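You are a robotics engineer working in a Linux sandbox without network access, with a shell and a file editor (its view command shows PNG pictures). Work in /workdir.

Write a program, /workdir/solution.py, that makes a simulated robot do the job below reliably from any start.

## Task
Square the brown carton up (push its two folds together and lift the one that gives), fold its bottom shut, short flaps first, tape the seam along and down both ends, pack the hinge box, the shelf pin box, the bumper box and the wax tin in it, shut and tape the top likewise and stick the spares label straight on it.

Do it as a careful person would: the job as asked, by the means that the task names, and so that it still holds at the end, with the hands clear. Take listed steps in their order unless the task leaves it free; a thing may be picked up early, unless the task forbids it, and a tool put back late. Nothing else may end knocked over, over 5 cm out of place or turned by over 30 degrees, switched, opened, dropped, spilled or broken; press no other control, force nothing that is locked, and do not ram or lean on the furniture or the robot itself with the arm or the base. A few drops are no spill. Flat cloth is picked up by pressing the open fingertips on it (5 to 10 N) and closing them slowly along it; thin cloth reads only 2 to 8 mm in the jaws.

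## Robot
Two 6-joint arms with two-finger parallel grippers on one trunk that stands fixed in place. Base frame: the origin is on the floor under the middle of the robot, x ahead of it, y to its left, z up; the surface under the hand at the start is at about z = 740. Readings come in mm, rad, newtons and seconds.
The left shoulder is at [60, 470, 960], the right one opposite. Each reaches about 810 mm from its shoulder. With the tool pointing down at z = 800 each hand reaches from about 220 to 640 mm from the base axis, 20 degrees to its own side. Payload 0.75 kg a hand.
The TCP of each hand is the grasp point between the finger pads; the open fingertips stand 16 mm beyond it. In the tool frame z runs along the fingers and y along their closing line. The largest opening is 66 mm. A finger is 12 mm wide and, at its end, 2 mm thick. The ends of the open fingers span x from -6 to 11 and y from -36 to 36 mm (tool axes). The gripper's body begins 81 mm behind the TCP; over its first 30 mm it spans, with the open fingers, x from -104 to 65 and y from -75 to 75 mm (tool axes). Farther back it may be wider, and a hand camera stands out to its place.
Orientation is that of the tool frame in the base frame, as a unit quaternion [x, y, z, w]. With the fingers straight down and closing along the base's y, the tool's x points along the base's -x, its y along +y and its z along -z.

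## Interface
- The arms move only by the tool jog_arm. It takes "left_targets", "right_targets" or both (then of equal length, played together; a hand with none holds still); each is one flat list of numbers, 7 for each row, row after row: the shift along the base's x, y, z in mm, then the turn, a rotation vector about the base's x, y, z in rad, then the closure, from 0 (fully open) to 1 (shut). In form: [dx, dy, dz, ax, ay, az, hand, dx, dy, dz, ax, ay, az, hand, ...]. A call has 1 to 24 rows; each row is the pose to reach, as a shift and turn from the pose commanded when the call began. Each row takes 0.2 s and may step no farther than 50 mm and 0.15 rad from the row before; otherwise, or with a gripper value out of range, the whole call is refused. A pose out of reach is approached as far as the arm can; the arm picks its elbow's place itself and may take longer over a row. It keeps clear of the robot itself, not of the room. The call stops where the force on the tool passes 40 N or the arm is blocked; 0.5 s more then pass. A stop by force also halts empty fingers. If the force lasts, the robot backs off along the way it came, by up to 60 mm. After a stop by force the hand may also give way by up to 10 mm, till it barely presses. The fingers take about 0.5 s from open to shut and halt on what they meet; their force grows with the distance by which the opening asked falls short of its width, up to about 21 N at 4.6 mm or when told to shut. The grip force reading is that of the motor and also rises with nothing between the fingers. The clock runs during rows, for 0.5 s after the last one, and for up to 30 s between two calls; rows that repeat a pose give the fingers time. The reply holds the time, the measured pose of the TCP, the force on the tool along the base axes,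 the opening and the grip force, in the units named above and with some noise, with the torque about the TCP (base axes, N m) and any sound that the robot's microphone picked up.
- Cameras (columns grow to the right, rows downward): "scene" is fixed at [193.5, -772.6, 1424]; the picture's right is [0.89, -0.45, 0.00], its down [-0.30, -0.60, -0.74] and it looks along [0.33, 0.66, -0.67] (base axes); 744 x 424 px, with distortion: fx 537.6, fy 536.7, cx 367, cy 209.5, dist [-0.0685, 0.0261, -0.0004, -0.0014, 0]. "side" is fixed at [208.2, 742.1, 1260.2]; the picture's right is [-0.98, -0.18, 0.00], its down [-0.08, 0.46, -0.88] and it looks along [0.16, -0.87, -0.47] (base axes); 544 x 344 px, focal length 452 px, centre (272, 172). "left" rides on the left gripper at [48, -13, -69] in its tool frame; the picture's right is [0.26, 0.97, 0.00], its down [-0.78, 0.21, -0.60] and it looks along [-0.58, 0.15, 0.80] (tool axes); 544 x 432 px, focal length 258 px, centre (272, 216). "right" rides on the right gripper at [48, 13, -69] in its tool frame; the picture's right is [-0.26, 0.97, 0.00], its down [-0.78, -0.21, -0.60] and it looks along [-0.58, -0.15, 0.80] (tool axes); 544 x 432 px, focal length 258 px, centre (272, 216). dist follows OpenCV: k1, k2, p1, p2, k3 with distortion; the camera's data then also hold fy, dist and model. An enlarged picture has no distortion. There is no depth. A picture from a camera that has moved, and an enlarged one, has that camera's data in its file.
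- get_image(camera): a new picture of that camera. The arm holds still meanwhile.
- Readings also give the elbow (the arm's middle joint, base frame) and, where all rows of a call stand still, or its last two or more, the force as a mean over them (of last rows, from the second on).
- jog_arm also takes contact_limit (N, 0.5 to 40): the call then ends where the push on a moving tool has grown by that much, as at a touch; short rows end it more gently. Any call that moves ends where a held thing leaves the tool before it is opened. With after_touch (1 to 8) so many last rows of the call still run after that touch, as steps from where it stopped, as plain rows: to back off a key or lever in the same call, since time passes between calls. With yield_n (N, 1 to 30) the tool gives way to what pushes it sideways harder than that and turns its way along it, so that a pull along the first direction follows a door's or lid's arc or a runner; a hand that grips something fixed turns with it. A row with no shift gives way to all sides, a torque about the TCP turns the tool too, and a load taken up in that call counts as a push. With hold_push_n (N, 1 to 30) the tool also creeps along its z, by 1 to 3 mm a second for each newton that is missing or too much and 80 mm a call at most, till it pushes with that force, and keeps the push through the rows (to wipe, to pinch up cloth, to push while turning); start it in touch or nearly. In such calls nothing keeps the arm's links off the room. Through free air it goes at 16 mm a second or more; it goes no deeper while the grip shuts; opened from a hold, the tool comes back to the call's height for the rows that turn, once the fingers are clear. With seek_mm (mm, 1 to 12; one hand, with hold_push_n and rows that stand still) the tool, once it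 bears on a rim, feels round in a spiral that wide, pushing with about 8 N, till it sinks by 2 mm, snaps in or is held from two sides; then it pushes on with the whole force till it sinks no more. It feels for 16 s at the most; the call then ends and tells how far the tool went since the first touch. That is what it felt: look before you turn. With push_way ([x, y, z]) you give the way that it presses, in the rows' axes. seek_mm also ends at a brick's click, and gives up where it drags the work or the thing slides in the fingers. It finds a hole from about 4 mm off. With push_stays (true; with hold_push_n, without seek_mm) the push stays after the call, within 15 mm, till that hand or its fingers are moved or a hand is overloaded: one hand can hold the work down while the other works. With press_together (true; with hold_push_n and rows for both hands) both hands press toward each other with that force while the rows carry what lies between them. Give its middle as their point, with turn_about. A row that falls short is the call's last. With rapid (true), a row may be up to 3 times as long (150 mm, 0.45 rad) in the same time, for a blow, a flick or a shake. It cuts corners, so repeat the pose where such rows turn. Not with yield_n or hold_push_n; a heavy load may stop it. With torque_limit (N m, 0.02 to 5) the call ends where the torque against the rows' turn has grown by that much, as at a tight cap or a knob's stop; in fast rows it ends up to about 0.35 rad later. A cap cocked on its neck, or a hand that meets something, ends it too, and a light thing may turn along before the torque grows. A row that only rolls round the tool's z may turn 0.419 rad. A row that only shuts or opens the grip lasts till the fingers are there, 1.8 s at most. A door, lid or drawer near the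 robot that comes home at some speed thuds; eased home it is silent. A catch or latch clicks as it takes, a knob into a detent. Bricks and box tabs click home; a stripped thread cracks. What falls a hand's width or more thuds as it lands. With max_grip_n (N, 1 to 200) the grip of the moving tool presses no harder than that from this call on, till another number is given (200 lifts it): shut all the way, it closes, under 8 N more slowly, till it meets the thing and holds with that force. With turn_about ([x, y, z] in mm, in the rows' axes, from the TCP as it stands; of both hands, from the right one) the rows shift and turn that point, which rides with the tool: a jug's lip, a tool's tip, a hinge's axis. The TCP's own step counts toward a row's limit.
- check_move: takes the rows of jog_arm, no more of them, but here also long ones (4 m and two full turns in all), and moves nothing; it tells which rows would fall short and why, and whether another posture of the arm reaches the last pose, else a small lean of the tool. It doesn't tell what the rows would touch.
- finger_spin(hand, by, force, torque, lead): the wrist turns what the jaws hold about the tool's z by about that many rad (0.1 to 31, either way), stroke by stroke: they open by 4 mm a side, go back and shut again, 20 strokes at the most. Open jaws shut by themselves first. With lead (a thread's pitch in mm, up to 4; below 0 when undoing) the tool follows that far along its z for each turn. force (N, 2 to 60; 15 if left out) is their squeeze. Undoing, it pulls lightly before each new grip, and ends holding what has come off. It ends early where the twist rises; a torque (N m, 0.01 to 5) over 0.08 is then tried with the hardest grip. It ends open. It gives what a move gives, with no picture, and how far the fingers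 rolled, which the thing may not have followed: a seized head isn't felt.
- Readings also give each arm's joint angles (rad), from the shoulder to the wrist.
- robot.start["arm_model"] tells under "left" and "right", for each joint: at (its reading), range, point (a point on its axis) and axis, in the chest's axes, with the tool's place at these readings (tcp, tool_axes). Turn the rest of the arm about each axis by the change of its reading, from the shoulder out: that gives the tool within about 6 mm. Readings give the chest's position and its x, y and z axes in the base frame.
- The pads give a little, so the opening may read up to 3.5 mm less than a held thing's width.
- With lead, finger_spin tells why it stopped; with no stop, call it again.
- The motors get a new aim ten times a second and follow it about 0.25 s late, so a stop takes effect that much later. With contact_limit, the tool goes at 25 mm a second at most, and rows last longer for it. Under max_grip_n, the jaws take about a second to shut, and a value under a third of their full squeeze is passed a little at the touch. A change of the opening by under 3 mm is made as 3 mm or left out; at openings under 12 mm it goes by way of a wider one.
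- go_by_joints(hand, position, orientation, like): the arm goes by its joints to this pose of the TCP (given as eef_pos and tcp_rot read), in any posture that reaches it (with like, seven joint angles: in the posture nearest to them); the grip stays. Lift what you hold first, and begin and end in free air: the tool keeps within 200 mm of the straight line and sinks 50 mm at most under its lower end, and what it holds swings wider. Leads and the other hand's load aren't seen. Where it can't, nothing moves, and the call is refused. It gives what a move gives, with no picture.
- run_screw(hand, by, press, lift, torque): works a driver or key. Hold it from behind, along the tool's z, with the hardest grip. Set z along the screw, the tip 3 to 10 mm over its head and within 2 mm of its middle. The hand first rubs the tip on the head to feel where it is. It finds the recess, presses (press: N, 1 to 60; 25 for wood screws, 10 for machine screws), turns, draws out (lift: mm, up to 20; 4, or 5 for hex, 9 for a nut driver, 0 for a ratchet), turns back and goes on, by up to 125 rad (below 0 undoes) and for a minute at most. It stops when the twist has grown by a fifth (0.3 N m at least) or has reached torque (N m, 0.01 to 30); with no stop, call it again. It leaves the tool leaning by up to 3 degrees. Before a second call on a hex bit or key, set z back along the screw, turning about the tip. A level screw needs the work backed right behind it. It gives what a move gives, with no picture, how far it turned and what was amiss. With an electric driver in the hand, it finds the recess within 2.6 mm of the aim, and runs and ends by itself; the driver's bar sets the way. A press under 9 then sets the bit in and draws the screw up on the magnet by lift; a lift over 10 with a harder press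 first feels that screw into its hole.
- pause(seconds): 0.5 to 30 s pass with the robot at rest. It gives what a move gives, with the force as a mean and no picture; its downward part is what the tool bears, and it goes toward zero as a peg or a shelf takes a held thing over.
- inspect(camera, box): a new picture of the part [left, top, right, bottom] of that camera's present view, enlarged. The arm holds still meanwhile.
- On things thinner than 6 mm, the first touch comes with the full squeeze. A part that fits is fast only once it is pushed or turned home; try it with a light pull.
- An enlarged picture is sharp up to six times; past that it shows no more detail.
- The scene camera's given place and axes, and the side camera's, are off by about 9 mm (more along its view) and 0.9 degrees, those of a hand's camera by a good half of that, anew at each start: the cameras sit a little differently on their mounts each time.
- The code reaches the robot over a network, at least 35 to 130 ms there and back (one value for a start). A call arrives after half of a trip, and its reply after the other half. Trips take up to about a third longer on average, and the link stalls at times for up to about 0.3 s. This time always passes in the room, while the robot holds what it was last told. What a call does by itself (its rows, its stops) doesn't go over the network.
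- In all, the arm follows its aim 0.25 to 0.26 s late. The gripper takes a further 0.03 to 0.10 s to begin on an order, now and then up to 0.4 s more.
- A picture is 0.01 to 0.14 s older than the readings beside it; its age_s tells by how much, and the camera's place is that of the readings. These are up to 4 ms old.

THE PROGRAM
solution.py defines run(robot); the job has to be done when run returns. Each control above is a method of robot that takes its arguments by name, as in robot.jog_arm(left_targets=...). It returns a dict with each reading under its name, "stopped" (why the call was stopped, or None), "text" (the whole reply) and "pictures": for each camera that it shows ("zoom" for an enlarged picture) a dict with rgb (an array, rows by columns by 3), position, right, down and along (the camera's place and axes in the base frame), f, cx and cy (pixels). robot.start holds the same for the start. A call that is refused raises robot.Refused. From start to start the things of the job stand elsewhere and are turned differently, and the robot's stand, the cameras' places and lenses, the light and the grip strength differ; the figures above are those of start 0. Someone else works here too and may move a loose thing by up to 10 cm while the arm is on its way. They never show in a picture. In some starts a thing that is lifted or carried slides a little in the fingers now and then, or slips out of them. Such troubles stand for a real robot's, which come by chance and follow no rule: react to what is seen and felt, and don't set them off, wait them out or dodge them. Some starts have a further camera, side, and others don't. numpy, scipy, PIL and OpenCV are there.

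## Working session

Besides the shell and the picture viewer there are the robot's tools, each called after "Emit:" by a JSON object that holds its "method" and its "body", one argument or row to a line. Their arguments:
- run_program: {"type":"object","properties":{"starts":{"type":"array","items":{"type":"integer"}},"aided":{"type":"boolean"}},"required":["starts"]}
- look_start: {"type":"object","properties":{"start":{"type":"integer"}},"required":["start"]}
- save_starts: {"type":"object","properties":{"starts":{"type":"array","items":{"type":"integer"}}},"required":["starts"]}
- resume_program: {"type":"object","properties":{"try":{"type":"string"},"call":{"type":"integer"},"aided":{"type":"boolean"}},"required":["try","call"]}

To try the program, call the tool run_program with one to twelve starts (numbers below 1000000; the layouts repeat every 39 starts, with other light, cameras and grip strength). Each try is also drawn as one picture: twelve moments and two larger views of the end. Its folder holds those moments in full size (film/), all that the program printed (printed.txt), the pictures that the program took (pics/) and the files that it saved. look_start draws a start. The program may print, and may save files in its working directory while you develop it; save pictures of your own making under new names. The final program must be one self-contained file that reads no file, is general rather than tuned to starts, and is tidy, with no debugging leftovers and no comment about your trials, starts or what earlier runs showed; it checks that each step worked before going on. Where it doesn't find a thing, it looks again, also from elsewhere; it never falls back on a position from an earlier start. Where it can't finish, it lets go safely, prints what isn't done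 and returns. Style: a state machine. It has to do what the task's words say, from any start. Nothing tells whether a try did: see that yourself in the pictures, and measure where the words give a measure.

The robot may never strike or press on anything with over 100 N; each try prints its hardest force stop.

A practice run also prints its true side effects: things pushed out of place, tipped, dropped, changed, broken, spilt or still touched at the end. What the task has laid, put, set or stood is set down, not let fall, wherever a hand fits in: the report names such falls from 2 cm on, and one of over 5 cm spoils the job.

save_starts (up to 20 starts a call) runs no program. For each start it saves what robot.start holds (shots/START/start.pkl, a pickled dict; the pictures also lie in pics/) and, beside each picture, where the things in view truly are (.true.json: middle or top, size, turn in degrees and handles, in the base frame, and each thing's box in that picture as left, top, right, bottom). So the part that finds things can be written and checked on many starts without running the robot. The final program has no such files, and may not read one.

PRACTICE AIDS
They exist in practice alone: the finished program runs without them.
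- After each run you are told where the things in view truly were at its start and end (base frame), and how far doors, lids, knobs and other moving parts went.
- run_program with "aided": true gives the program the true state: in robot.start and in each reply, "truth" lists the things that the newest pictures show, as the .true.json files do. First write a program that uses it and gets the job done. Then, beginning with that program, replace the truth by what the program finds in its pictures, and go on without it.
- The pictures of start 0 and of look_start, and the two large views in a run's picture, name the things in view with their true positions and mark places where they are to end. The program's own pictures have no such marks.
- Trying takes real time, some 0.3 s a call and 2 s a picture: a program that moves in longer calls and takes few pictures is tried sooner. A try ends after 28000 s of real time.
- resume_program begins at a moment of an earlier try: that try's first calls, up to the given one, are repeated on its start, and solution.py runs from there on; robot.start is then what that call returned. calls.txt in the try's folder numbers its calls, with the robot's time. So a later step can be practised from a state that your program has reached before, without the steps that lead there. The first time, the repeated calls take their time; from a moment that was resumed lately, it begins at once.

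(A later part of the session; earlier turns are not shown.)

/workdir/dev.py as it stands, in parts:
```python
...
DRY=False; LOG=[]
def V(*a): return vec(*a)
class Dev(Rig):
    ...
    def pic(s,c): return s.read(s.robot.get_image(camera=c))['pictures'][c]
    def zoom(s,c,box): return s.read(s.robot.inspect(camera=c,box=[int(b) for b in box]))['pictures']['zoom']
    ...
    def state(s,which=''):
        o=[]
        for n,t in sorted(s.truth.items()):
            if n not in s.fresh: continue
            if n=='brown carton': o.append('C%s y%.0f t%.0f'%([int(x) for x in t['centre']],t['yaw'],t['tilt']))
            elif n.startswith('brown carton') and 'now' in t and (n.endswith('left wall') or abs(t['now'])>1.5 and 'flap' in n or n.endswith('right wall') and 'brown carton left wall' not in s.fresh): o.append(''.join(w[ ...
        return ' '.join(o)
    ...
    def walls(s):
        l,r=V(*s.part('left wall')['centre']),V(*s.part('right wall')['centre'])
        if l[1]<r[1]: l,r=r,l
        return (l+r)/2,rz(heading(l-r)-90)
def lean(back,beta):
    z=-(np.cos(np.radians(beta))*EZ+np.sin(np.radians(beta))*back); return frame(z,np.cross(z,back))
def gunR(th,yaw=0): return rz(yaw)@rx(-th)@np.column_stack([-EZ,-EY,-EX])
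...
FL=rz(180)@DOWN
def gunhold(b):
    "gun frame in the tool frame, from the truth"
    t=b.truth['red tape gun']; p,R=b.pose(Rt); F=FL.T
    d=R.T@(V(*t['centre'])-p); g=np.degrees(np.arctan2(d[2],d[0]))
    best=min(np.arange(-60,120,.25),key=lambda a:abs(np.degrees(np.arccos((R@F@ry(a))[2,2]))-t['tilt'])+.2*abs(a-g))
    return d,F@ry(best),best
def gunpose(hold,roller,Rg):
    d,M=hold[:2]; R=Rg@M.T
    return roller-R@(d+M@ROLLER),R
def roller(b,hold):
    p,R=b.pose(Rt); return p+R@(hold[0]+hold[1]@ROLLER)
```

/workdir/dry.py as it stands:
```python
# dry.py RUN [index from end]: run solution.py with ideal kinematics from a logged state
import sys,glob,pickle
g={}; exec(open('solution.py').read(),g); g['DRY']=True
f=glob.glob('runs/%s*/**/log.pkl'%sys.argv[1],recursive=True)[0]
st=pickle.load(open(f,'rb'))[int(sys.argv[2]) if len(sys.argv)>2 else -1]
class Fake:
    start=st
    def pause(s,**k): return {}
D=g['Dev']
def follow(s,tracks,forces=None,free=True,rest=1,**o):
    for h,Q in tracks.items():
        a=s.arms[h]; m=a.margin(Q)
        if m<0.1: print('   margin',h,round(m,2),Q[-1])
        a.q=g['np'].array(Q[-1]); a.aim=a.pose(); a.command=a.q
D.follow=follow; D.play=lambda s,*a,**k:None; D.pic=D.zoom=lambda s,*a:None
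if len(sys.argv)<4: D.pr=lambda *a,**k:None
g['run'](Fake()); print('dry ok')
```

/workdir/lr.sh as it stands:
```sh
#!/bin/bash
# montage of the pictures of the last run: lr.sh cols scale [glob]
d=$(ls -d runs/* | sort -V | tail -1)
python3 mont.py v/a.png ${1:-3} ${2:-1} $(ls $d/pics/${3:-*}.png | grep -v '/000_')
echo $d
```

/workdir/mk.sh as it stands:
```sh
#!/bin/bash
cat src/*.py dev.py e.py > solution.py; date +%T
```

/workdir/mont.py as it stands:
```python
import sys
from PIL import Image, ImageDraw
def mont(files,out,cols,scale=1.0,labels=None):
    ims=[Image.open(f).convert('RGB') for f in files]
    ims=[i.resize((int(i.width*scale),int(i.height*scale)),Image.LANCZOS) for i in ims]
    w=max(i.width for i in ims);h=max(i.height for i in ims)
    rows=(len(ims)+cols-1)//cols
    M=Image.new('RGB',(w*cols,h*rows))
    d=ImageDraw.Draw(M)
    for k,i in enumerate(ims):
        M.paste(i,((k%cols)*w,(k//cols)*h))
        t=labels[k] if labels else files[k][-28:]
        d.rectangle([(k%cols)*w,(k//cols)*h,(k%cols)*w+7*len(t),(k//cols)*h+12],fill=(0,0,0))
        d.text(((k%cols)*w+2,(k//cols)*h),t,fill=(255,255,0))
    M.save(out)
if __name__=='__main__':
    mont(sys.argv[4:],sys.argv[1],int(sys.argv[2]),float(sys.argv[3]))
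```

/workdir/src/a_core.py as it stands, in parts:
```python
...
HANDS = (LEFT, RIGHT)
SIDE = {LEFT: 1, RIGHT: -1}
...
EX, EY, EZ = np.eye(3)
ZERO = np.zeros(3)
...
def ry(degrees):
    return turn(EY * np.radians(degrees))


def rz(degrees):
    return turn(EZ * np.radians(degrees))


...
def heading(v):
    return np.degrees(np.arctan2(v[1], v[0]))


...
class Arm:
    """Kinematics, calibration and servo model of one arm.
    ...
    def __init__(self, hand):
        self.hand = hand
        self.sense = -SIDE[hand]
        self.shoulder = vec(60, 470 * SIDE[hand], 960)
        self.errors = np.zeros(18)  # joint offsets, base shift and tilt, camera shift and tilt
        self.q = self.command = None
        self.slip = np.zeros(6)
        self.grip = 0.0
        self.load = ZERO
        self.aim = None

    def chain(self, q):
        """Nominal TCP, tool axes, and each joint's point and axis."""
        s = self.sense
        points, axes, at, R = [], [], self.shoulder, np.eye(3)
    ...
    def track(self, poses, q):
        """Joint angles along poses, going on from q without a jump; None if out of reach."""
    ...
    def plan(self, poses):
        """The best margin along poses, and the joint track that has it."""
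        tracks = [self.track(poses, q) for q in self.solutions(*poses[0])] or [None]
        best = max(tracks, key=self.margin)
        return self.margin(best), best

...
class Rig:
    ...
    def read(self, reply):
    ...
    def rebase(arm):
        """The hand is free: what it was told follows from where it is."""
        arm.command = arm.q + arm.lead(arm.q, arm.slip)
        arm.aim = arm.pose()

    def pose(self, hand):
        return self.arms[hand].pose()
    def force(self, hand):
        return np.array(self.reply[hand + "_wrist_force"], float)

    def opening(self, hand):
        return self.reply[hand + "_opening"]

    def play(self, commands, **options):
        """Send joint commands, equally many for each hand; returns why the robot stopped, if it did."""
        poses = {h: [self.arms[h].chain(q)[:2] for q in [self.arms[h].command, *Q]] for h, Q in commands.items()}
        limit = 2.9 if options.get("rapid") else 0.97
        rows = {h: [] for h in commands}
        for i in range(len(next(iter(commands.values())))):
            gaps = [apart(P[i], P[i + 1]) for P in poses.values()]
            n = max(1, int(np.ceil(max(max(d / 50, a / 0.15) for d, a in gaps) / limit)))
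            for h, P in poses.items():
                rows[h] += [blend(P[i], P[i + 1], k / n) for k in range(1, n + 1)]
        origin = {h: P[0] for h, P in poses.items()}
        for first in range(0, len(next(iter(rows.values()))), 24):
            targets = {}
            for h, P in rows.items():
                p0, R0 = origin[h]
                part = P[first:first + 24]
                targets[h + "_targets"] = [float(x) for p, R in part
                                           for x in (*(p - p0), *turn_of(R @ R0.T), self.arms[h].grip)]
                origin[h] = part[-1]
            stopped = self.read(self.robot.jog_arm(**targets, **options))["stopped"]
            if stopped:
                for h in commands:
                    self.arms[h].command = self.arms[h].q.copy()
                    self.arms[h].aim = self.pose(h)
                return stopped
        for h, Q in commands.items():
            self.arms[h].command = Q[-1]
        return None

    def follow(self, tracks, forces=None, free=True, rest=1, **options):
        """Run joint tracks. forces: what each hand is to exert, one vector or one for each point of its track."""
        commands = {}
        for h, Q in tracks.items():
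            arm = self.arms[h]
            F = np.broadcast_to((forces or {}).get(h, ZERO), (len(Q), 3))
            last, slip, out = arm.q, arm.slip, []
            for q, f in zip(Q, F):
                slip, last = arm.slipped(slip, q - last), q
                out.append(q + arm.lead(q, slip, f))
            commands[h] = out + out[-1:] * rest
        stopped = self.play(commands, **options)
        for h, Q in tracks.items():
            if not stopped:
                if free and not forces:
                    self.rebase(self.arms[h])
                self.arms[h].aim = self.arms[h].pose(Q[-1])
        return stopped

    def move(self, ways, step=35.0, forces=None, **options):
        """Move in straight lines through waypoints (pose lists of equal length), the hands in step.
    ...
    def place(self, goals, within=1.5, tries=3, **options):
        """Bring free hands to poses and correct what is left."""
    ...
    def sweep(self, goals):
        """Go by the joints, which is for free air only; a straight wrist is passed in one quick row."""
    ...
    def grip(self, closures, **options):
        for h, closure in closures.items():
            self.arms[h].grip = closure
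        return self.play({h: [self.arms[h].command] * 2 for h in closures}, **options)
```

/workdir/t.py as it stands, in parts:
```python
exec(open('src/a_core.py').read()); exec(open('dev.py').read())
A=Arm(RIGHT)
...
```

View /workdir/v/a.png

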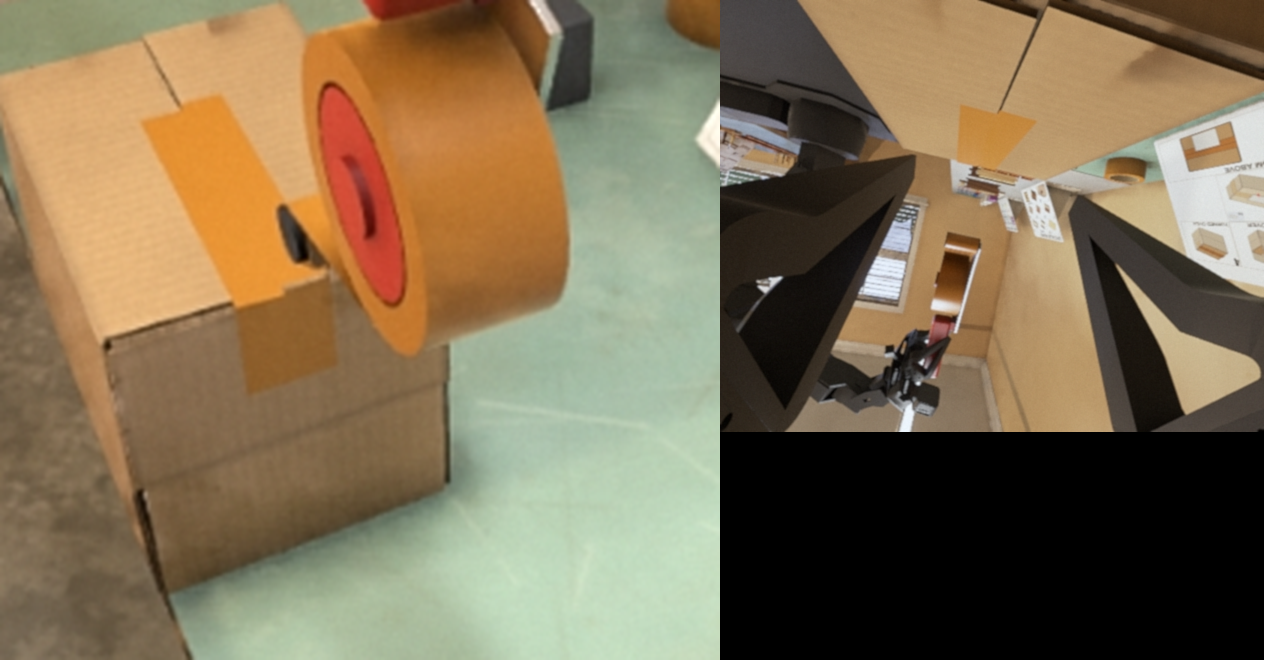

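```bash
cd /workdir && python3 - <<'EOF'
import re
s=open('src/a_core.py').read()
s=s.replace("""        self.q = self.command = None
""","""        self.q = self.command = self.goal = None
""")
s=s.replace("""        arm.aim = arm.pose()

    def pose(self, hand):""","""        arm.goal = arm.q

    def pose(self, hand):""")
s=s.replace("""                    self.arms[h].command = self.arms[h].q.copy()
                    self.arms[h].aim = self.pose(h)
""","""                    self.arms[h].command = self.arms[h].goal = self.arms[h].q
""")
s=s.replace("""            last, slip, out = arm.q, arm.slip, []
""","""            last, slip, out = arm.goal if forces and h in forces else arm.q, arm.slip, []
""")
s=s.replace("""                self.arms[h].aim = self.arms[h].pose(Q[-1])
""","""                self.arms[h].goal = Q[-1]
""")
s=s.replace("""        self.load = ZERO
        self.aim = None
""","""        self.load = ZERO

    @property
    def aim(self):
        return self.pose(self.goal)
""")
open('src/a_core.py','w').write(s)
s=open('dry.py').read()
s=s.replace("a.aim=a.pose(); a.command=a.q","a.goal=a.command=a.q")
open('dry.py','w').write(s)
EOF
cat > e.py <<'EOF'
def run(robot):
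    b=Dev(robot,(0,1)); A=b.arms[Rt]; A.load=V(0,0,3); b.rebase(A)
    c=V(357,-111,928.5); Y=rz(0)
    H=gunhold(b) if not DRY else (V(57,-18,40),FL.T@ry(49.5),49.5)
    def tip(h,x,y,z):
        R=lean(Y@V(0,SIDE[h],0),55); return c+Y@V(x,y,z)-R@V(10,0,16),R
    def at(y,z,th=0): return gunpose(H,c+Y@V(0,y,z),Y@gunR(th))
    def pr(t): DRY or print(t,(Y.T@(roller(b,H)-c)).round(),b.force(Rt).round(),b.opening(Rt),gunhold(b)[0].round(),b.force(L).round(),b.pose(L)[0].round(),b.state()[:16])
    def rip(): return 'heard: rip' in b.reply.get('text','')
    b.move({L:[tip(L,0,50,0)]},step=10,forces={L:V(0,0,-4)}); b.move({L:[tip(L,0,50,0)]},forces={L:V(0,-3,-25)}); pr('anchor')
    th=-78
    b.move({Rt:[at(-190,20,-45),at(-170,-62,th)]},step=20); b.place({Rt:at(-145,-62,th)}); pr('pre')
    b.move({Rt:[at(-145,-54,th)]},step=4); pr('base')
    for F in (4,6,8,10,12):
        b.move({Rt:[at(-134,-58,th),at(-134,-46,th)]},step=4,forces={Rt:V(0,F,0)}); pr(F)
        if rip(): break
    for z in (-30,-10): b.move({Rt:[at(-134,z,th)]},step=6,forces={Rt:V(0,F,0)}); pr(z)
    b.move({Rt:[at(-150,-5,th),at(-140,28,-45),at(-112,28,-15)]},step=15); pr('over')
    for F in (1,2,3,4,5,6):
        b.move({Rt:[at(-116,9,-15),at(-106,9,-15)]},step=4,forces={Rt:V(0,0,-F)}); pr(F)
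        if rip(): break
    b.move({Rt:[at(20,9,-15)]},step=8,forces={Rt:V(0,0,-6)}); pr('run')
    b.move({Rt:[at(20,40,-15),at(-20,140,-15)]},step=20); pr('up')
    b.move({Rt:[at(-200,100,-15)]}); b.move({L:[tip(L,0,100,70)]}); pr('off')
    # put back
    G=rz(10); O=V(474,-529,769); NOSE=V(153.5,-50.5,-29)
    def home(pitch,lift=0):
        Rg=G@ry(pitch); R=Rg@H[1].T; return O+G@NOSE+V(0,0,lift)-R@(H[0]+H[1]@NOSE),R
    P=V(400,-480,1120)
    b.move({Rt:[(P,rz(a)@FL) for a in (180,130,70,10)]})
    g=lambda: DRY or print(b.truth['red tape gun']['centre'],b.truth['red tape gun']['yaw'],b.truth['red tape gun']['tilt'],b.force(Rt).round(),b.pose(Rt)[0].round())
    b.move({Rt:[home(H[2],60),home(H[2],0)]},step=20); g()
    T=G@FL; grip=O+G@V(-52,-17,-3); N=O+G@NOSE
    for k in (.75,.5,.25,0):
        b.move({Rt:[(N+G@ry(H[2]*k)@G.T@(grip-N),T)]},step=20,free=False); g()
    A.load=ZERO; b.grip({Rt:0}); g(); b.move({Rt:[(grip+V(0,0,150),T)]}); g()
    b.pic('scene')
EOF
./mk.sh; python3 dry.py 063
```

```text
08:50:14
dry ok
```

Emit:
{"method": "resume_program", "body": {
  "try": "063_start0",
  "call": 117,
  "aided": true
}}

```text
start 0: the program ran to its end; ended at 262 s after 25 calls; force stops 0; side effects: none; picture: runs/067_start0/film.png
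truly, at the start (base frame, mm): brown carton middle [460.0, -98.0, 742.0], turned -90.0 degrees; hinge box middle [367.0, 90.0, 760.0], turned -70.0 degrees; brown carton inside top [415.0, -98.0, 828.0], turned -90.0 degrees; shelf pin box middle [328.0, 222.0, 755.0], turned 138.0 degrees; bumper box middle [453.0, 215.0, 752.0], turned 140.0 degrees; wax tin middle [465.0, 92.0, 757.0], turned -99.0 degrees; spares label middle [605.0, 142.0, 815.0], turned -90.0 degrees; brown carton back bottom flap middle [366.0, -268.0, 752.0], turned to 0.0 degrees (shut 90.0, open 0.0); brown carton front bottom flap middle [366.0, -98.0, 742.0], turned to 0.0 degrees (shut 90.0, open 0.0); brown carton back wall middle [460.0, -268.0, 752.0], turned to 178.0 degrees (shut 90.0, open 0.0); brown carton left bottom flap middle [370.0, -63.0, 749.0], turned to 0.0 degrees (shut 90.0, open 0.0); brown carton right bottom flap middle [370.0, -303.0, 745.0], turned to -0.0 degrees (shut 90.0, open 0.0); brown carton left wall middle [460.0, -63.0, 749.0], turned to 2.0 degrees (shut 90.0, open 0.0); brown carton right wall middle [460.0, -303.0, 745.0], turned to 2.0 degrees (shut 90.0, open 0.0); brown carton back top flap middle [554.0, -268.0, 752.0], turned to 0.0 degrees (shut 90.0, open 0.0); brown carton front top flap middle [554.0, -98.0, 742.0], turned to 0.0 degrees (shut 90.0, open 0.0)
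truly, at the end (base frame, mm): brown carton middle [266.0, -114.0, 876.0], turned -90.0 degrees; hinge box middle [356.0, 86.0, 760.0], turned -80.0 degrees; brown carton inside top [353.0, -114.0, 921.0], turned -90.0 degrees; shelf pin box middle [328.0, 222.0, 755.0], turned 138.0 degrees; bumper box middle [453.0, 215.0, 752.0], turned 140.0 degrees; wax tin middle [465.0, 92.0, 757.0], turned -99.0 degrees; spares label middle [605.0, 142.0, 815.0], turned -90.0 degrees; brown carton left bottom flap middle [354.0, -32.0, 922.0], turned to 91.7 degrees (shut 90.0, open 0.0); brown carton left wall middle [353.0, 11.0, 876.0], turned to 91.9 degrees (shut 90.0, open 0.0); brown carton back bottom flap middle [397.0, -108.0, 927.0], turned to 90.3 degrees (shut 90.0, open 0.0); brown carton front bottom flap middle [309.0, -114.0, 927.0], turned to 90.4 degrees (shut 90.0, open 0.0); red tape gun middle [478.0, -529.0, 769.0], turned 9.0 degrees; brown carton back wall middle [440.0, -108.0, 876.0], turned to 88.1 degrees (shut 90.0, open 0.0); packing tape roll middle [460.0, -693.0, 764.0], turned 90.0 degrees; brown carton left top flap middle [353.0, 11.0, 786.0], turned to -0.1 degrees (shut 90.0, open 0.0); brown carton back top flap middle [440.0, -108.0, 783.0], turned to 0.2 degrees (shut 90.0, open 0.0)
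truly, parts that move: brown carton back bottom flap turns from 90 (shut) to 0 (open) degrees: 0 at the start, 0 to 90.3 on the way, 90.3 at the end; brown carton front bottom flap turns from 90 (shut) to 0 (open) degrees: 0 at the start, 0 to 90.4 on the way, 90.4 at the end; brown carton back wall turns from 90 (shut) to 0 (open) degrees: 178 at the start, 88 to 178 on the way, 88.1 at the end; brown carton left bottom flap turns from 90 (shut) to 0 (open) degrees: 0 at the start, 0 to 91.7 on the way, 91.7 at the end; brown carton right bottom flap turns from 90 (shut) to 0 (open) degrees: -0 at the start, -0 to 96.8 on the way, 96.8 at the end; brown carton left wall turns from 90 (shut) to 0 (open) degrees: 2 at the start, 2 to 92 on the way, 91.9 at the end; brown carton right wall turns from 90 (shut) to 0 (open) degrees: 2 at the start, 2 to 92 on the way, 91.9 at the end; brown carton back top flap turns from 90 (shut) to 0 (open) degrees: 0 at the start, 0 to 2.9 on the way, 0.2 at the end
anchor [  -1. -151.   43.] [5. 3. 0.] 21.9 [ 58. -18.  39.] [-4.  5. 23.] [352. -58. 946.] C[270, -114, 876
pre [   0. -145.  -63.] [  1.  -1. -10.] 21.9 [ 57. -18.  38.] [-2.  3. 23.] [351. -58. 946.] C[270, -114, 876
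base [  -2. -145.  -52.] [ 1. -1. -9.] 21.9 [ 57. -18.  39.] [-1.  3. 23.] [351. -58. 946.] C[270, -114, 876
    heard: rip
4 [  -1. -134.  -46.] [  2.  -6. -10.] 21.9 [ 57. -18.  37.] [-2.  3. 23.] [351. -58. 946.] C[268, -114, 876
    heard: rip
-30 [  -2. -134.  -31.] [  2.  -6. -10.] 21.9 [ 57. -20.  38.] [-2.  3. 22.] [351. -58. 946.] C[268, -114, 876
    heard: rip
-10 [  -1. -134.  -12.] [ 1. -5. -8.] 21.9 [ 58. -19.  37.] [-2.  4. 22.] [352. -59. 946.] C[267, -114, 876
over [   1. -114.   26.] [-4. -2. -9.] 21.9 [ 57. -19.  38.] [-1.  3. 22.] [350. -59. 946.] C[267, -114, 876
    heard: rip
1 [   3. -104.   10.] [-2. -3. -1.] 21.9 [ 57. -19.  37.] [-2.  2. 22.] [350. -59. 946.] C[267, -114, 876
    heard: rip, rip, rip
run [10. 10.  9.] [-2. -7.  3.] 21.9 [ 59. -19.  34.] [-1.  3. 23.] [350. -59. 946.] C[267, -114, 876
    heard: snap
up [ -2. -19. 133.] [-4. -2. -9.] 21.9 [ 59. -18.  33.] [-2.  1. 23.] [351. -60. 947.] C[266, -114, 876
off [   1. -202.  104.] [ 4.  2. -0.] 21.9 [ 61. -19.  34.] [ 5. -5. -1.] [354.   1. 996.] C[266, -114, 876
[537.0, -520.0, 873.0] 9.0 49 [ 1. -0. -2.] [ 495. -544.  915.]
[531.0, -520.0, 854.0] 9.0 39 [-1.  0.  2.] [ 484. -544.  888.]
[507.0, -523.0, 830.0] 9.0 26 [ 7. -1. -3.] [ 457. -549.  852.]
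[490.0, -525.0, 804.0] 9.0 14 [ 1. -0.  1.] [ 439. -551.  815.]
[479.0, -527.0, 772.0] 9.0 2 [2. 1. 0.] [ 429. -554.  769.]
[478.0, -529.0, 769.0] 9.0 0 [-1.  0.  1.] [ 427. -554.  768.]
[478.0, -529.0, 769.0] 9.0 0 [ 0. -1. -4.] [ 428. -557.  919.]
```

```bash
cd /workdir
tail -2 runs/067_start0/calls.txt
cat > e.py <<'EOF'
def run(robot):
    b=Dev(robot,(0,0))
    c=V(353,-111,876); yaw=0; S=V(365,-120,876)
    def contact(h,c,yaw,a,half,out):
        s=SIDE[h]; n=rz(yaw+a)@V(0,s,0); R=lean(rz(yaw+a/2-5)@V(0,s,0),50)@rz(180)
        return c+n*(half+out)+V(0,0,25)-R@V(-3,0,16),R
    for half in (124,89):
        G={}
        for h in HANDS:
            m,Q=b.arms[h].plan([contact(h,c,yaw,a,half,0) for a in range(0,91,10)]); print(h,round(m,2),Q[0],Q[-1]); b.arms[h].grip=.85
            p,R=contact(h,c,yaw,0,half,25); G[h]=b.arms[h].track([(p+V(0,0,70),R)],Q[0])[0]
        b.sweep(G); b.place({h:contact(h,c,yaw,0,half,20) for h in HANDS})
        F=lambda a,f:{h:[rz(yaw+x)@V(0,-SIDE[h]*k,0) for x,k in zip(a,f)] for h in HANDS}
        b.move({h:[contact(h,c,yaw,0,half,0)]*2 for h in HANDS},step=6,forces=F([0,0,0],[0,0,7])); b.pr('in')
        for a0 in (0,30,60):
            A=np.linspace(a0,a0+30,4)
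            b.move({h:[contact(h,c+(S-c)*a/90,yaw,a,half,0) for a in A[1:]] for h in HANDS},step=15,forces=F(A,[7]*4)); b.pr(A[-1])
        c=S
        b.move({h:[contact(h,c,yaw,90,half,0),contact(h,c,yaw,90,half,20)] for h in HANDS},step=8,forces=F([90]*3,[7,0,0])); b.pr('out')
        b.move({h:[(b.pose(h)[0]+V(0,0,90),b.pose(h)[1])] for h in HANDS})
    b.pic('scene'); print(b.walls())
EOF
./mk.sh; python3 dry.py 067
```

```text
141 261.5 s jog_arm
142 261.6 s get_image
08:52:58
left -0.05 [ 0.8  0.4  1.8 -1.9 -0.7 -1.8] [ 1.4  0.5  1.6 -1.   0.5 -1.8]
right 0.27 [0.2 0.1 2.3 1.3 0.9 1. ] [0.4 0.9 0.8 0.9 1.7 1.3]
   margin left -0.08 [ 1.2  0.3  1.9 -1.1  0.1 -2. ]
   margin left 0.05 [ 1.4  0.5  1.5 -1.   0.5 -1.9]Traceback (most recent call last):
  File "/workdir/dry.py", line 17, in <module>
    g['run'](Fake()); print('dry ok')
    ~~~~~~~~^^^^^^^^
  File "<string>", line 404, in run
  File "<string>", line 281, in move
Failure: the right arm cannot reach [ 516. -128.  914.]
```

```bash
cd /workdir && cat > t.py <<'EOF'
exec(open('src/a_core.py').read()); exec(open('dev.py').read())
import itertools
A={h:Arm(h) for h in HANDS}
st=[V(x,y,z) for x,y in ((350,-100),(410,-100),(350,-170),(410,-170)) for z in (901,817)]
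for name,strokes in (('0..90',[(124,0,90),(89,0,90)]),('3',[(124,0,45),(89,-45,45),(124,-45,0)])):
  for h in HANDS:
    s=SIDE[h]; res=[]
    for beta,k,o,cam in itertools.product((30,40,50,60),(0,.3,.5),(-20,0,20),(0,180)):
        m=9; off=0
        for c in st:
            for half,a0,a1 in strokes:
                P=[]
                for a in np.linspace(a0,a1,5):
                    R=lean(rz(k*a+o)@V(0,s,0),beta)@rz(cam); P.append((c+rz(a)@V(0,s*half,0)-R@V(0,0,16),R)); off=max(off,abs(k*a+o-a))
                m=min(m,A[h].plan(P)[0])
            if m<-1: break
        res.append((round(m,2),beta,k,o,cam,off))
    print(name,h,sorted(res,reverse=True)[:8])
EOF
python3 t.py
```

```text
0..90 left [(np.float64(0.21), 40, 0, 0, 180, np.float64(90.0)), (np.float64(0.21), 40, 0, 0, 0, np.float64(90.0)), (np.float64(0.2), 60, 0, 0, 180, np.float64(90.0)), (np.float64(0.2), 60, 0, 0, 0, np.float64(90.0)), (np.float64(0.18), 50, 0, 0, 180, np.float64(90.0)), (np.float64(0.18), 50, 0, 0, 0, np.float64(90.0)), (np.float64(0.14), 60, 0, -20, 180, np.float64(110.0)), (np.float64(0.14), 60, 0, -20, 0, np.float64(110.0))]
0..90 right [(np.float64(0.44), 60, 0, -20, 180, np.float64(110.0)), (np.float64(0.44), 60, 0, -20, 0, np.float64(110.0)), (np.float64(0.4), 40, 0, 0, 180, np.float64(90.0)), (np.float64(0.4), 40, 0, 0, 0, np.float64(90.0)), (np.float64(0.38), 50, 0, 0, 180, np.float64(90.0)), (np.float64(0.38), 50, 0, 0, 0, np.float64(90.0)), (np.float64(0.38), 50, 0, -20, 180, np.float64(110.0)), (np.float64(0.38), 50, 0, -20, 0, np.float64(110.0))]
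3 left [(np.float64(0.12), 60, 0, 0, 180, np.float64(45.0)), (np.float64(0.12), 60, 0, 0, 0, np.float64(45.0)), (np.float64(0.1), 50, 0, 0, 180, np.float64(45.0)), (np.float64(0.1), 50, 0, 0, 0, np.float64(45.0)), (np.float64(0.04), 60, 0, 20, 0, np.float64(65.0)), (np.float64(0.01), 60, 0.3, 20, 0, np.float64(51.5)), (np.float64(0.0), 60, 0.5, 20, 0, np.float64(42.5)), (np.float64(-0.04), 40, 0, 20, 0, np.float64(65.0))]
3 right [(np.float64(0.5), 30, 0, 20, 180, np.float64(65.0)), (np.float64(0.5), 30, 0, 20, 0, np.float64(65.0)), (np.float64(0.46), 40, 0, 20, 180, np.float64(65.0)), (np.float64(0.46), 40, 0, 20, 0, np.float64(65.0)), (np.float64(0.41), 30, 0.3, 20, 180, np.float64(51.5)), (np.float64(0.41), 30, 0.3, 20, 0, np.float64(51.5)), (np.float64(0.4), 50, 0, 20, 180, np.float64(65.0)), (np.float64(0.4), 50, 0, 20, 0, np.float64(65.0))]
```

```bash
cd /workdir && cat > e.py <<'EOF'
def run(robot):
    b=Dev(robot,(0,0))
    c=V(353,-111,876); S=V(365,-120,876)
    RR={L:lean(rz(-6)@EY,55),Rt:lean(rz(5)@-EY,50)}
    def contact(h,c,a,half,out):
        n=rz(a)@V(0,SIDE[h],0); R=RR[h]
        return c+n*(half+out+1)+V(0,0,28)-R@V(0,0,16),R
    first=True
    for half,a0,a1 in ((124,0,45),(89,-45,45),(124,-45,0)):
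        if first:
            G={}
            for h in HANDS:
                m,Q=b.arms[h].plan([contact(h,c,a,half,0) for a in range(-45,46,10)]); print(h,round(m,2),Q[0],Q[-1]); b.arms[h].grip=.85
                p,R=contact(h,c,a0,half,25); G[h]=b.arms[h].track([(p+V(0,0,70),R)],Q[4])[0]
            b.sweep(G); first=False
        else:
            b.move({h:[(b.pose(h)[0]+V(0,0,55),RR[h]),(contact(h,c,a0,half,22)[0]+V(0,0,55),RR[h])] for h in HANDS})
        b.place({h:contact(h,c,a0,half,20) for h in HANDS})
        F=lambda a,f:{h:[rz(x)@V(0,-SIDE[h]*k,0) for x,k in zip(a,f)] for h in HANDS}
        b.move({h:[contact(h,c,a0,half,0)]*2 for h in HANDS},step=6,forces=F([a0]*3,[0,0,7])); b.pr('in')
        A=np.linspace(a0,a1,int((a1-a0)/9)+1)
        b.move({h:[contact(h,c+(S-c)*(a-a0)/(a1-a0),a,half,0) for a in A[1:]] for h in HANDS},step=15,forces=F(A,[7]*len(A))); b.pr(A[-1])
        c=S
        b.move({h:[contact(h,c,a1,half,0),contact(h,c,a1,half,20)] for h in HANDS},step=8,forces=F([a1]*3,[7,0,0])); b.pr('out')
    b.move({h:[(b.pose(h)[0]+V(0,0,90),b.pose(h)[1])] for h in HANDS})
    b.pic('scene'); c,Y=b.walls(); print(c,heading(Y[:,0]))
    # roll
    def grasp(h,c,phi,out):
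        M=Y@ry(phi); back=V(0,SIDE[h],0); R=M@ry(45)@lean(back,58)
        return c+M@(back*(124+out))-R@V(2,0,16),R
    G={}
    for h in HANDS:
        m,Q=b.arms[h].plan([grasp(h,c,a,0) for a in range(0,-91,-10)]); print(h,round(m,2),Q[0],Q[-1]); b.arms[h].grip=0
    for h in HANDS:
        for sg in (1,-1):
          for cam in (0,180):
            for be in (50,58,66,74):
                P=[]
                for a in range(-45,46,15):
                    R=ry(a)@lean(V(0,SIDE[h],0),be)@rz(cam); P.append((c+V(0,SIDE[h]*124,0)-R@V(0,0,16),R))
                if sg>0: print(h,cam,be,round(b.arms[h].plan(P)[0],2))
EOF
./mk.sh; python3 dry.py 067
```

```text
08:54:07
left 0.49 [ 0.7  0.7  1.3 -2.  -0.9  1.4] [ 0.9  0.3  1.9 -1.6 -0.6  1.1]
right 0.53 [ 0.4 -0.1  2.5  1.3  0.9 -2.2] [ 0.2  0.4  1.8  1.1  1.1 -2. ]
[ 353. -111.  876.] 0.0
left 0.44 [ 0.6  0.7  1.6 -1.7 -1.2  1.7] [ 0.9  0.4  2.1 -0.3 -0.7 -0.7]
right 0.39 [ 0.1  0.5  2.  -2.  -1.4  1.5] [ 0.2  0.2  2.6 -1.  -1.  -0.6]
left 0 50 0.24
left 0 58 0.45
left 0 66 0.55
left 0 74 0.55
left 180 50 -0.06
left 180 58 0.23
left 180 66 0.42
left 180 74 0.55
right 0 50 0.35
right 0 58 0.39
right 0 66 0.43
right 0 74 0.41
right 180 50 0.35
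right 180 58 0.39
right 180 66 0.45
right 180 74 0.53
dry ok
```

```bash
cd /workdir && python3 - <<'EOF'
s=open('e.py').read()
s=s[:s.index('    # roll')]+'''    # roll
    def grasp(h,c,phi,out):
        M=Y@ry(phi); back=V(0,SIDE[h],0); R=M@ry(-45)@lean(back,60)
        return c+M@(back*(124+out))-R@V(2,0,16),R
    G={}
    for h in HANDS:
        m,Q=b.arms[h].plan([grasp(h,c,a,0) for a in range(0,91,10)]); print(h,round(m,2),Q[0],Q[-1]); b.arms[h].grip=0
        p,R=grasp(h,c,0,30); G[h]=b.arms[h].track([(p+V(0,0,70),R)],Q[0])[0]
    b.sweep(G); b.place({h:grasp(h,c,0,15) for h in HANDS})
    F=lambda f,up=0:{h:[Y@V(0,-SIDE[h]*k,up) for k in f] for h in HANDS}
    b.move({h:[grasp(h,c,0,0)]*2 for h in HANDS},step=6,forces=F([0,0,9])); b.pr('in')
    E=V(440,-150,0)
    def centre(phi,lift):
        k=phi/90; t=np.radians(phi); p=c+(E-c)*k; p[2]=740+89*np.sin(t)+136*np.cos(t)+lift; return p
    for phis in ((0,10,20),(30,45),(60,75),(90,)):
        b.move({h:[grasp(h,centre(a,12),a,0) for a in phis] for h in HANDS},step=15,forces=F([9]*(len(phis)+1),.6)); b.pr(phis[-1])
    b.move({h:[grasp(h,centre(90,-2),90,0)] for h in HANDS},step=6,forces=F([9,9])); b.pr('down')
    b.move({h:[grasp(h,centre(90,-2),90,o) for o in (0,20)] for h in HANDS},step=8,forces=F([9,0,0])); b.pr('out')
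    b.move({h:[(b.pose(h)[0]+V(0,SIDE[h]*30,120),b.pose(h)[1])] for h in HANDS})
    b.pic('scene'); print(b.walls())
'''
open('e.py','w').write(s)
EOF
./mk.sh; python3 dry.py 067
```

```text
08:54:29
left 0.49 [ 0.7  0.7  1.3 -2.  -0.9  1.4] [ 0.9  0.3  1.9 -1.6 -0.6  1.1]
right 0.53 [ 0.4 -0.1  2.5  1.3  0.9 -2.2] [ 0.2  0.4  1.8  1.1  1.1 -2. ]
[ 353. -111.  876.] 0.0
left 0.49 [ 0.9  0.4  2.1 -0.4 -0.7 -0.7] [ 0.6  0.7  1.6 -1.6 -1.2  1.7]
right 0.4 [ 0.2  0.2  2.6 -1.  -1.  -0.6] [ 0.1  0.5  2.  -1.9 -1.4  1.5]
(array([ 353., -111.,  876.]), array([[1., 0., 0.],
       [0., 1., 0.],
       [0., 0., 1.]]))
dry ok
```

Emit:
{"method": "resume_program", "body": {
  "try": "067_start0",
  "call": 141,
  "aided": true
}}

```text
start 0: the program crashed; ended at 306 s after 24 calls; force stops 2, the hardest at 44 N; side effects: none; picture: runs/068_start0/film.png
truly, at the start (base frame, mm): brown carton middle [460.0, -98.0, 742.0], turned -90.0 degrees; hinge box middle [367.0, 90.0, 760.0], turned -70.0 degrees; brown carton inside top [415.0, -98.0, 828.0], turned -90.0 degrees; shelf pin box middle [328.0, 222.0, 755.0], turned 138.0 degrees; bumper box middle [453.0, 215.0, 752.0], turned 140.0 degrees; wax tin middle [465.0, 92.0, 757.0], turned -99.0 degrees; spares label middle [605.0, 142.0, 815.0], turned -90.0 degrees; brown carton back bottom flap middle [366.0, -268.0, 752.0], turned to 0.0 degrees (shut 90.0, open 0.0); brown carton front bottom flap middle [366.0, -98.0, 742.0], turned to 0.0 degrees (shut 90.0, open 0.0); brown carton back wall middle [460.0, -268.0, 752.0], turned to 178.0 degrees (shut 90.0, open 0.0); brown carton left bottom flap middle [370.0, -63.0, 749.0], turned to 0.0 degrees (shut 90.0, open 0.0); brown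 carton right bottom flap middle [370.0, -303.0, 745.0], turned to -0.0 degrees (shut 90.0, open 0.0); brown carton left wall middle [460.0, -63.0, 749.0], turned to 2.0 degrees (shut 90.0, open 0.0); brown carton right wall middle [460.0, -303.0, 745.0], turned to 2.0 degrees (shut 90.0, open 0.0); brown carton back top flap middle [554.0, -268.0, 752.0], turned to 0.0 degrees (shut 90.0, open 0.0); brown carton front top flap middle [554.0, -98.0, 742.0], turned to 0.0 degrees (shut 90.0, open 0.0)
truly, at the end (base frame, mm): brown carton middle [388.0, -200.0, 876.0], turned 46.0 degrees; hinge box middle [359.0, 94.0, 760.0], turned -76.0 degrees; brown carton inside top [326.0, -140.0, 921.0], turned 46.0 degrees; shelf pin box middle [328.0, 222.0, 755.0], turned 138.0 degrees; bumper box middle [453.0, 215.0, 752.0], turned 140.0 degrees; wax tin middle [465.0, 92.0, 757.0], turned -99.0 degrees; spares label middle [605.0, 142.0, 815.0], turned -90.0 degrees; brown carton front bottom flap middle [357.0, -170.0, 927.0], turned to 90.4 degrees (shut 90.0, open 0.0); brown carton left bottom flap middle [268.0, -197.0, 922.0], turned to 91.9 degrees (shut 90.0, open 0.0); brown carton left wall middle [239.0, -229.0, 876.0], turned to 91.9 degrees (shut 90.0, open 0.0); brown carton back bottom flap middle [291.0, -114.0, 927.0], turned to 90.3 degrees (shut 90.0, open 0.0); brown carton back wall middle [260.0, -83.0, 876.0], turned to 88.1 degrees (shut 90.0, open 0.0); brown carton front top flap middle [389.0, -201.0, 783.0], turned to -1.2 degrees (shut 90.0, open 0.0); brown carton left top flap middle [239.0, -229.0, 787.0], turned to 0.1 degrees (shut 90.0, open 0.0); brown carton back top flap middle [261.0, -84.0, 783.0], turned to 1.7 degrees (shut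 90.0, open 0.0); red tape gun middle [478.0, -529.0, 769.0], turned 9.0 degrees
truly, parts that move: brown carton back bottom flap turns from 90 (shut) to 0 (open) degrees: 0 at the start, 0 to 90.3 on the way, 90.3 at the end; brown carton front bottom flap turns from 90 (shut) to 0 (open) degrees: 0 at the start, 0 to 90.5 on the way, 90.4 at the end; brown carton back wall turns from 90 (shut) to 0 (open) degrees: 178 at the start, 88 to 178 on the way, 88.1 at the end; brown carton left bottom flap turns from 90 (shut) to 0 (open) degrees: 0 at the start, 0 to 91.9 on the way, 91.9 at the end; brown carton right bottom flap turns from 90 (shut) to 0 (open) degrees: -0 at the start, -0 to 96.8 on the way, 96.6 at the end; brown carton left wall turns from 90 (shut) to 0 (open) degrees: 2 at the start, 2 to 92 on the way, 91.9 at the end; brown carton right wall turns from 90 (shut) to 0 (open) degrees: 2 at the start, 2 to 92 on the way, 91.9 at the end; brown carton back top flap turns from 90 (shut) to 0 (open) degrees: 0 at the start, 0 to 3.4 on the way, 1.7 at the end
left 0.49 [ 0.7  0.7  1.3 -2.  -0.9  1.4] [ 0.9  0.3  1.9 -1.6 -0.6  1.1]
right 0.53 [ 0.4 -0.1  2.5  1.3  0.9 -2.2] [ 0.2  0.4  1.8  1.1  1.1 -2. ]
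in l[357, 29, 918] F[-3, 12, 0] r[354, -248, 913] F[-4, -10, 0] C[269, -110, 876] y-93 t90 bBf=90 fBf=90 lBf=92 lw=92 rBf=97 
45.0 l[278, -16, 917] F[-9, 12, 0] r[459, -224, 915] F[0, -9, 0] C[294, -183, 877] y-50 t90 bBf=90 fBf=90 lBf=92 lw=92 rBf=97 
out l[264, -4, 916] F[5, -5, -3] r[469, -234, 916] F[-7, 0, 0] C[275, -171, 877] y-53 t90 bBf=90 fBf=90 lBf=92 lw=92 rBf=97 
STOP stopped in row 2 (right hand): the force on the tool passed its limit at 44 N (the readings are from after the
in l[442, -36, 914] F[13, 4, -2] r[309, -193, 931] F[-12, -12, 15] C[289, -158, 876] y-44 t90 bBf=90 btf=3 fBf=90 ftf=-7 lBf=92 lw=92 rBf=97 
45.0 l[301, -42, 914] F[-6, 7, -1] r[436, -200, 921] F[2, -10, 0] C[398, -208, 878] y42 t90 bBf=90 fBf=90 lBf=91 rBf=97 rw=92 
out l[290, -30, 917] F[5, -5, -2] r[445, -208, 920] F[-6, -1, 0] C[398, -207, 876] y42 t90 bBf=90 fBf=90 lBf=91 rBf=96 rw=92 
STOP stopped in row 2 (right hand): the force on the tool passed its limit at 43 N (the readings are from after the
in l[427, -44, 928] F[8, -5, -3] r[290, -208, 945] F[-5, -2, 27] C[391, -210, 882] y42 t92 bBf=90 fBf=90 lBf=92 lw=92 rBf=96 
0.0 l[366, 12, 930] F[9, -3, -3] r[371, -237, 946] F[-5, 1, 25] C[393, -202, 876] y46 t90 bBf=90 fBf=90 lBf=92 lw=92 rBf=97 
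out l[370, 35, 928] F[6, -5, -2] r[368, -277, 917] F[5, 1, -1] C[388, -200, 876] y46 t90 bBf=90 fBf=90 lBf=92 lw=92 rBf=97 
[ 324. -142.  876.] -44.33380002981686
Traceback (most recent call last):
  File "solution.py", line 418, in run
    m,Q=b.arms[h].plan([grasp(h,c,a,0) for a in range(0,91,10)]); print(h,round(m,2),Q[0],Q[-1]); b.arms[h].grip=0
                                                                                     ~^^^
TypeError: 'NoneType' object is not subscriptable
```

```bash
cd /workdir && python3 - <<'EOF'
s=open('e.py').read()
s=s[:s.index("        b.move({h:[contact(h,c,a1,half,0),contact")]+'''        b.zoom('scene',[220,120,440,300]); b.pic(L); b.pic(Rt)
        for f in (5,3,1,0): b.move({h:[contact(h,c,a1,half,0)] for h in HANDS},step=8,forces=F([a1]*2,[f,f])); b.pr(f)
        for o in (3,6,10,20): b.move({h:[contact(h,c,a1,half,o)] for h in HANDS},step=8,forces=F([a1]*2,[0,0])); b.pr(o)
        return
'''
open('e1.py','w').write(open('e.py').read())
open('e.py','w').write(s)
EOF
./mk.sh
```

```text
08:57:59
```

Emit:
{"method": "resume_program", "body": {
  "try": "067_start0",
  "call": 141,
  "aided": true
}}

```text
start 0: the program ran to its end; ended at 289 s after 19 calls; force stops 0; side effects: none; picture: runs/069_start0/film.png
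truly, at the start (base frame, mm): brown carton middle [460.0, -98.0, 742.0], turned -90.0 degrees; hinge box middle [367.0, 90.0, 760.0], turned -70.0 degrees; brown carton inside top [415.0, -98.0, 828.0], turned -90.0 degrees; shelf pin box middle [328.0, 222.0, 755.0], turned 138.0 degrees; bumper box middle [453.0, 215.0, 752.0], turned 140.0 degrees; wax tin middle [465.0, 92.0, 757.0], turned -99.0 degrees; spares label middle [605.0, 142.0, 815.0], turned -90.0 degrees; brown carton back bottom flap middle [366.0, -268.0, 752.0], turned to 0.0 degrees (shut 90.0, open 0.0); brown carton front bottom flap middle [366.0, -98.0, 742.0], turned to 0.0 degrees (shut 90.0, open 0.0); brown carton back wall middle [460.0, -268.0, 752.0], turned to 178.0 degrees (shut 90.0, open 0.0); brown carton left bottom flap middle [370.0, -63.0, 749.0], turned to 0.0 degrees (shut 90.0, open 0.0); brown carton right bottom flap middle [370.0, -303.0, 745.0], turned to -0.0 degrees (shut 90.0, open 0.0); brown carton left wall middle [460.0, -63.0, 749.0], turned to 2.0 degrees (shut 90.0, open 0.0); brown carton right wall middle [460.0, -303.0, 745.0], turned to 2.0 degrees (shut 90.0, open 0.0); brown carton back top flap middle [554.0, -268.0, 752.0], turned to 0.0 degrees (shut 90.0, open 0.0); brown carton front top flap middle [554.0, -98.0, 742.0], turned to 0.0 degrees (shut 90.0, open 0.0)
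truly, at the end (base frame, mm): brown carton middle [300.0, -180.0, 876.0], turned -49.0 degrees; hinge box middle [356.0, 86.0, 760.0], turned -80.0 degrees; brown carton inside top [365.0, -123.0, 921.0], turned -49.0 degrees; shelf pin box middle [328.0, 222.0, 755.0], turned 138.0 degrees; bumper box middle [453.0, 215.0, 752.0], turned 140.0 degrees; wax tin middle [465.0, 92.0, 757.0], turned -99.0 degrees; spares label middle [605.0, 142.0, 815.0], turned -90.0 degrees; brown carton left wall middle [282.0, -29.0, 876.0], turned to 92.0 degrees (shut 90.0, open 0.0); brown carton right wall middle [444.0, -212.0, 876.0], turned to 92.0 degrees (shut 90.0, open 0.0); brown carton right bottom flap middle [414.0, -181.0, 918.0], turned to 96.8 degrees (shut 90.0, open 0.0); brown carton left bottom flap middle [312.0, -61.0, 922.0], turned to 91.5 degrees (shut 90.0, open 0.0); brown carton left top flap middle [282.0, -29.0, 787.0], turned to -0.1 degrees (shut 90.0, open 0.0); brown carton right top flap middle [443.0, -212.0, 787.0], turned to 0.0 degrees (shut 90.0, open 0.0); brown carton front bottom flap middle [332.0, -152.0, 927.0], turned to 90.4 degrees (shut 90.0, open 0.0); brown carton back bottom flap middle [394.0, -90.0, 927.0], turned to 90.3 degrees (shut 90.0, open 0.0); brown carton back wall middle [426.0, -61.0, 876.0], turned to 88.0 degrees (shut 90.0, open 0.0)
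truly, parts that move: brown carton back bottom flap turns from 90 (shut) to 0 (open) degrees: 0 at the start, 0 to 90.3 on the way, 90.3 at the end; brown carton front bottom flap turns from 90 (shut) to 0 (open) degrees: 0 at the start, 0 to 90.4 on the way, 90.4 at the end; brown carton back wall turns from 90 (shut) to 0 (open) degrees: 178 at the start, 88 to 178 on the way, 88 at the end; brown carton left bottom flap turns from 90 (shut) to 0 (open) degrees: 0 at the start, 0 to 91.7 on the way, 91.5 at the end; brown carton right bottom flap turns from 90 (shut) to 0 (open) degrees: -0 at the start, -0 to 96.8 on the way, 96.8 at the end; brown carton left wall turns from 90 (shut) to 0 (open) degrees: 2 at the start, 2 to 92 on the way, 92 at the end; brown carton right wall turns from 90 (shut) to 0 (open) degrees: 2 at the start, 2 to 92 on the way, 92 at the end; brown carton back top flap turns from 90 (shut) to 0 (open) degrees: 0 at the start, 0 to 0 on the way, 0 at the end
left 0.49 [ 0.7  0.7  1.3 -2.  -0.9  1.4] [ 0.9  0.3  1.9 -1.6 -0.6  1.1]
right 0.53 [ 0.4 -0.1  2.5  1.3  0.9 -2.2] [ 0.2  0.4  1.8  1.1  1.1 -2. ]
in l[354, 28, 914] F[-3, 12, 0] r[356, -249, 916] F[-4, -10, 1] C[267, -112, 876] y-91 t90 bBf=90 fBf=90 lBf=92 lw=92 rBf=97 
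45.0 l[276, -17, 912] F[-11, 12, 0] r[460, -223, 917] F[0, -8, 0] C[301, -179, 879] y-49 t90 bBf=90 fBf=90 lBf=92 lw=92 rBf=97 
5 l[274, -18, 912] F[-2, 2, -2] r[461, -223, 918] F[0, -6, 1] C[301, -180, 879] y-49 t90 bBf=90 fBf=90 lBf=92 lw=92 rBf=97 
3 l[272, -19, 912] F[-1, 1, -2] r[461, -223, 918] F[3, -4, 1] C[300, -181, 880] y-48 t90 bBf=90 fBf=90 lBf=92 lw=92 rBf=97 
1 l[272, -19, 911] F[-1, 1, -3] r[461, -222, 918] F[-1, -3, 2] C[300, -181, 880] y-48 t91 bBf=90 fBf=90 lBf=92 lw=92 rBf=97 
0 l[271, -18, 910] F[0, 1, -3] r[461, -222, 917] F[0, -2, 1] C[300, -180, 878] y-48 t90 bBf=90 fBf=90 lBf=92 lw=92 rBf=97 
3 l[272, -19, 911] F[4, -4, -4] r[461, -223, 918] F[-4, -1, 2] C[300, -181, 877] y-49 t90 bBf=90 fBf=90 lBf=92 lw=92 rBf=97 
6 l[271, -18, 914] F[4, -5, -2] r[461, -224, 917] F[-6, 0, 0] C[300, -180, 876] y-49 t90 bBf=90 fBf=90 lBf=92 lw=92 rBf=97 
10 l[269, -14, 913] F[4, -6, -3] r[463, -226, 918] F[-6, 0, 1] C[300, -180, 876] y-49 t90 bBf=90 fBf=90 lBf=92 lw=92 rBf=97 
20 l[263, -6, 914] F[4, -5, -2] r[470, -233, 917] F[-6, -1, 1] C[300, -180, 876] y-49 t90 bBf=90 fBf=90 lBf=92 lw=92 rBf=97
```

```bash
cd /workdir && ./lr.sh 3 1
```

```text
runs/069_start0
```

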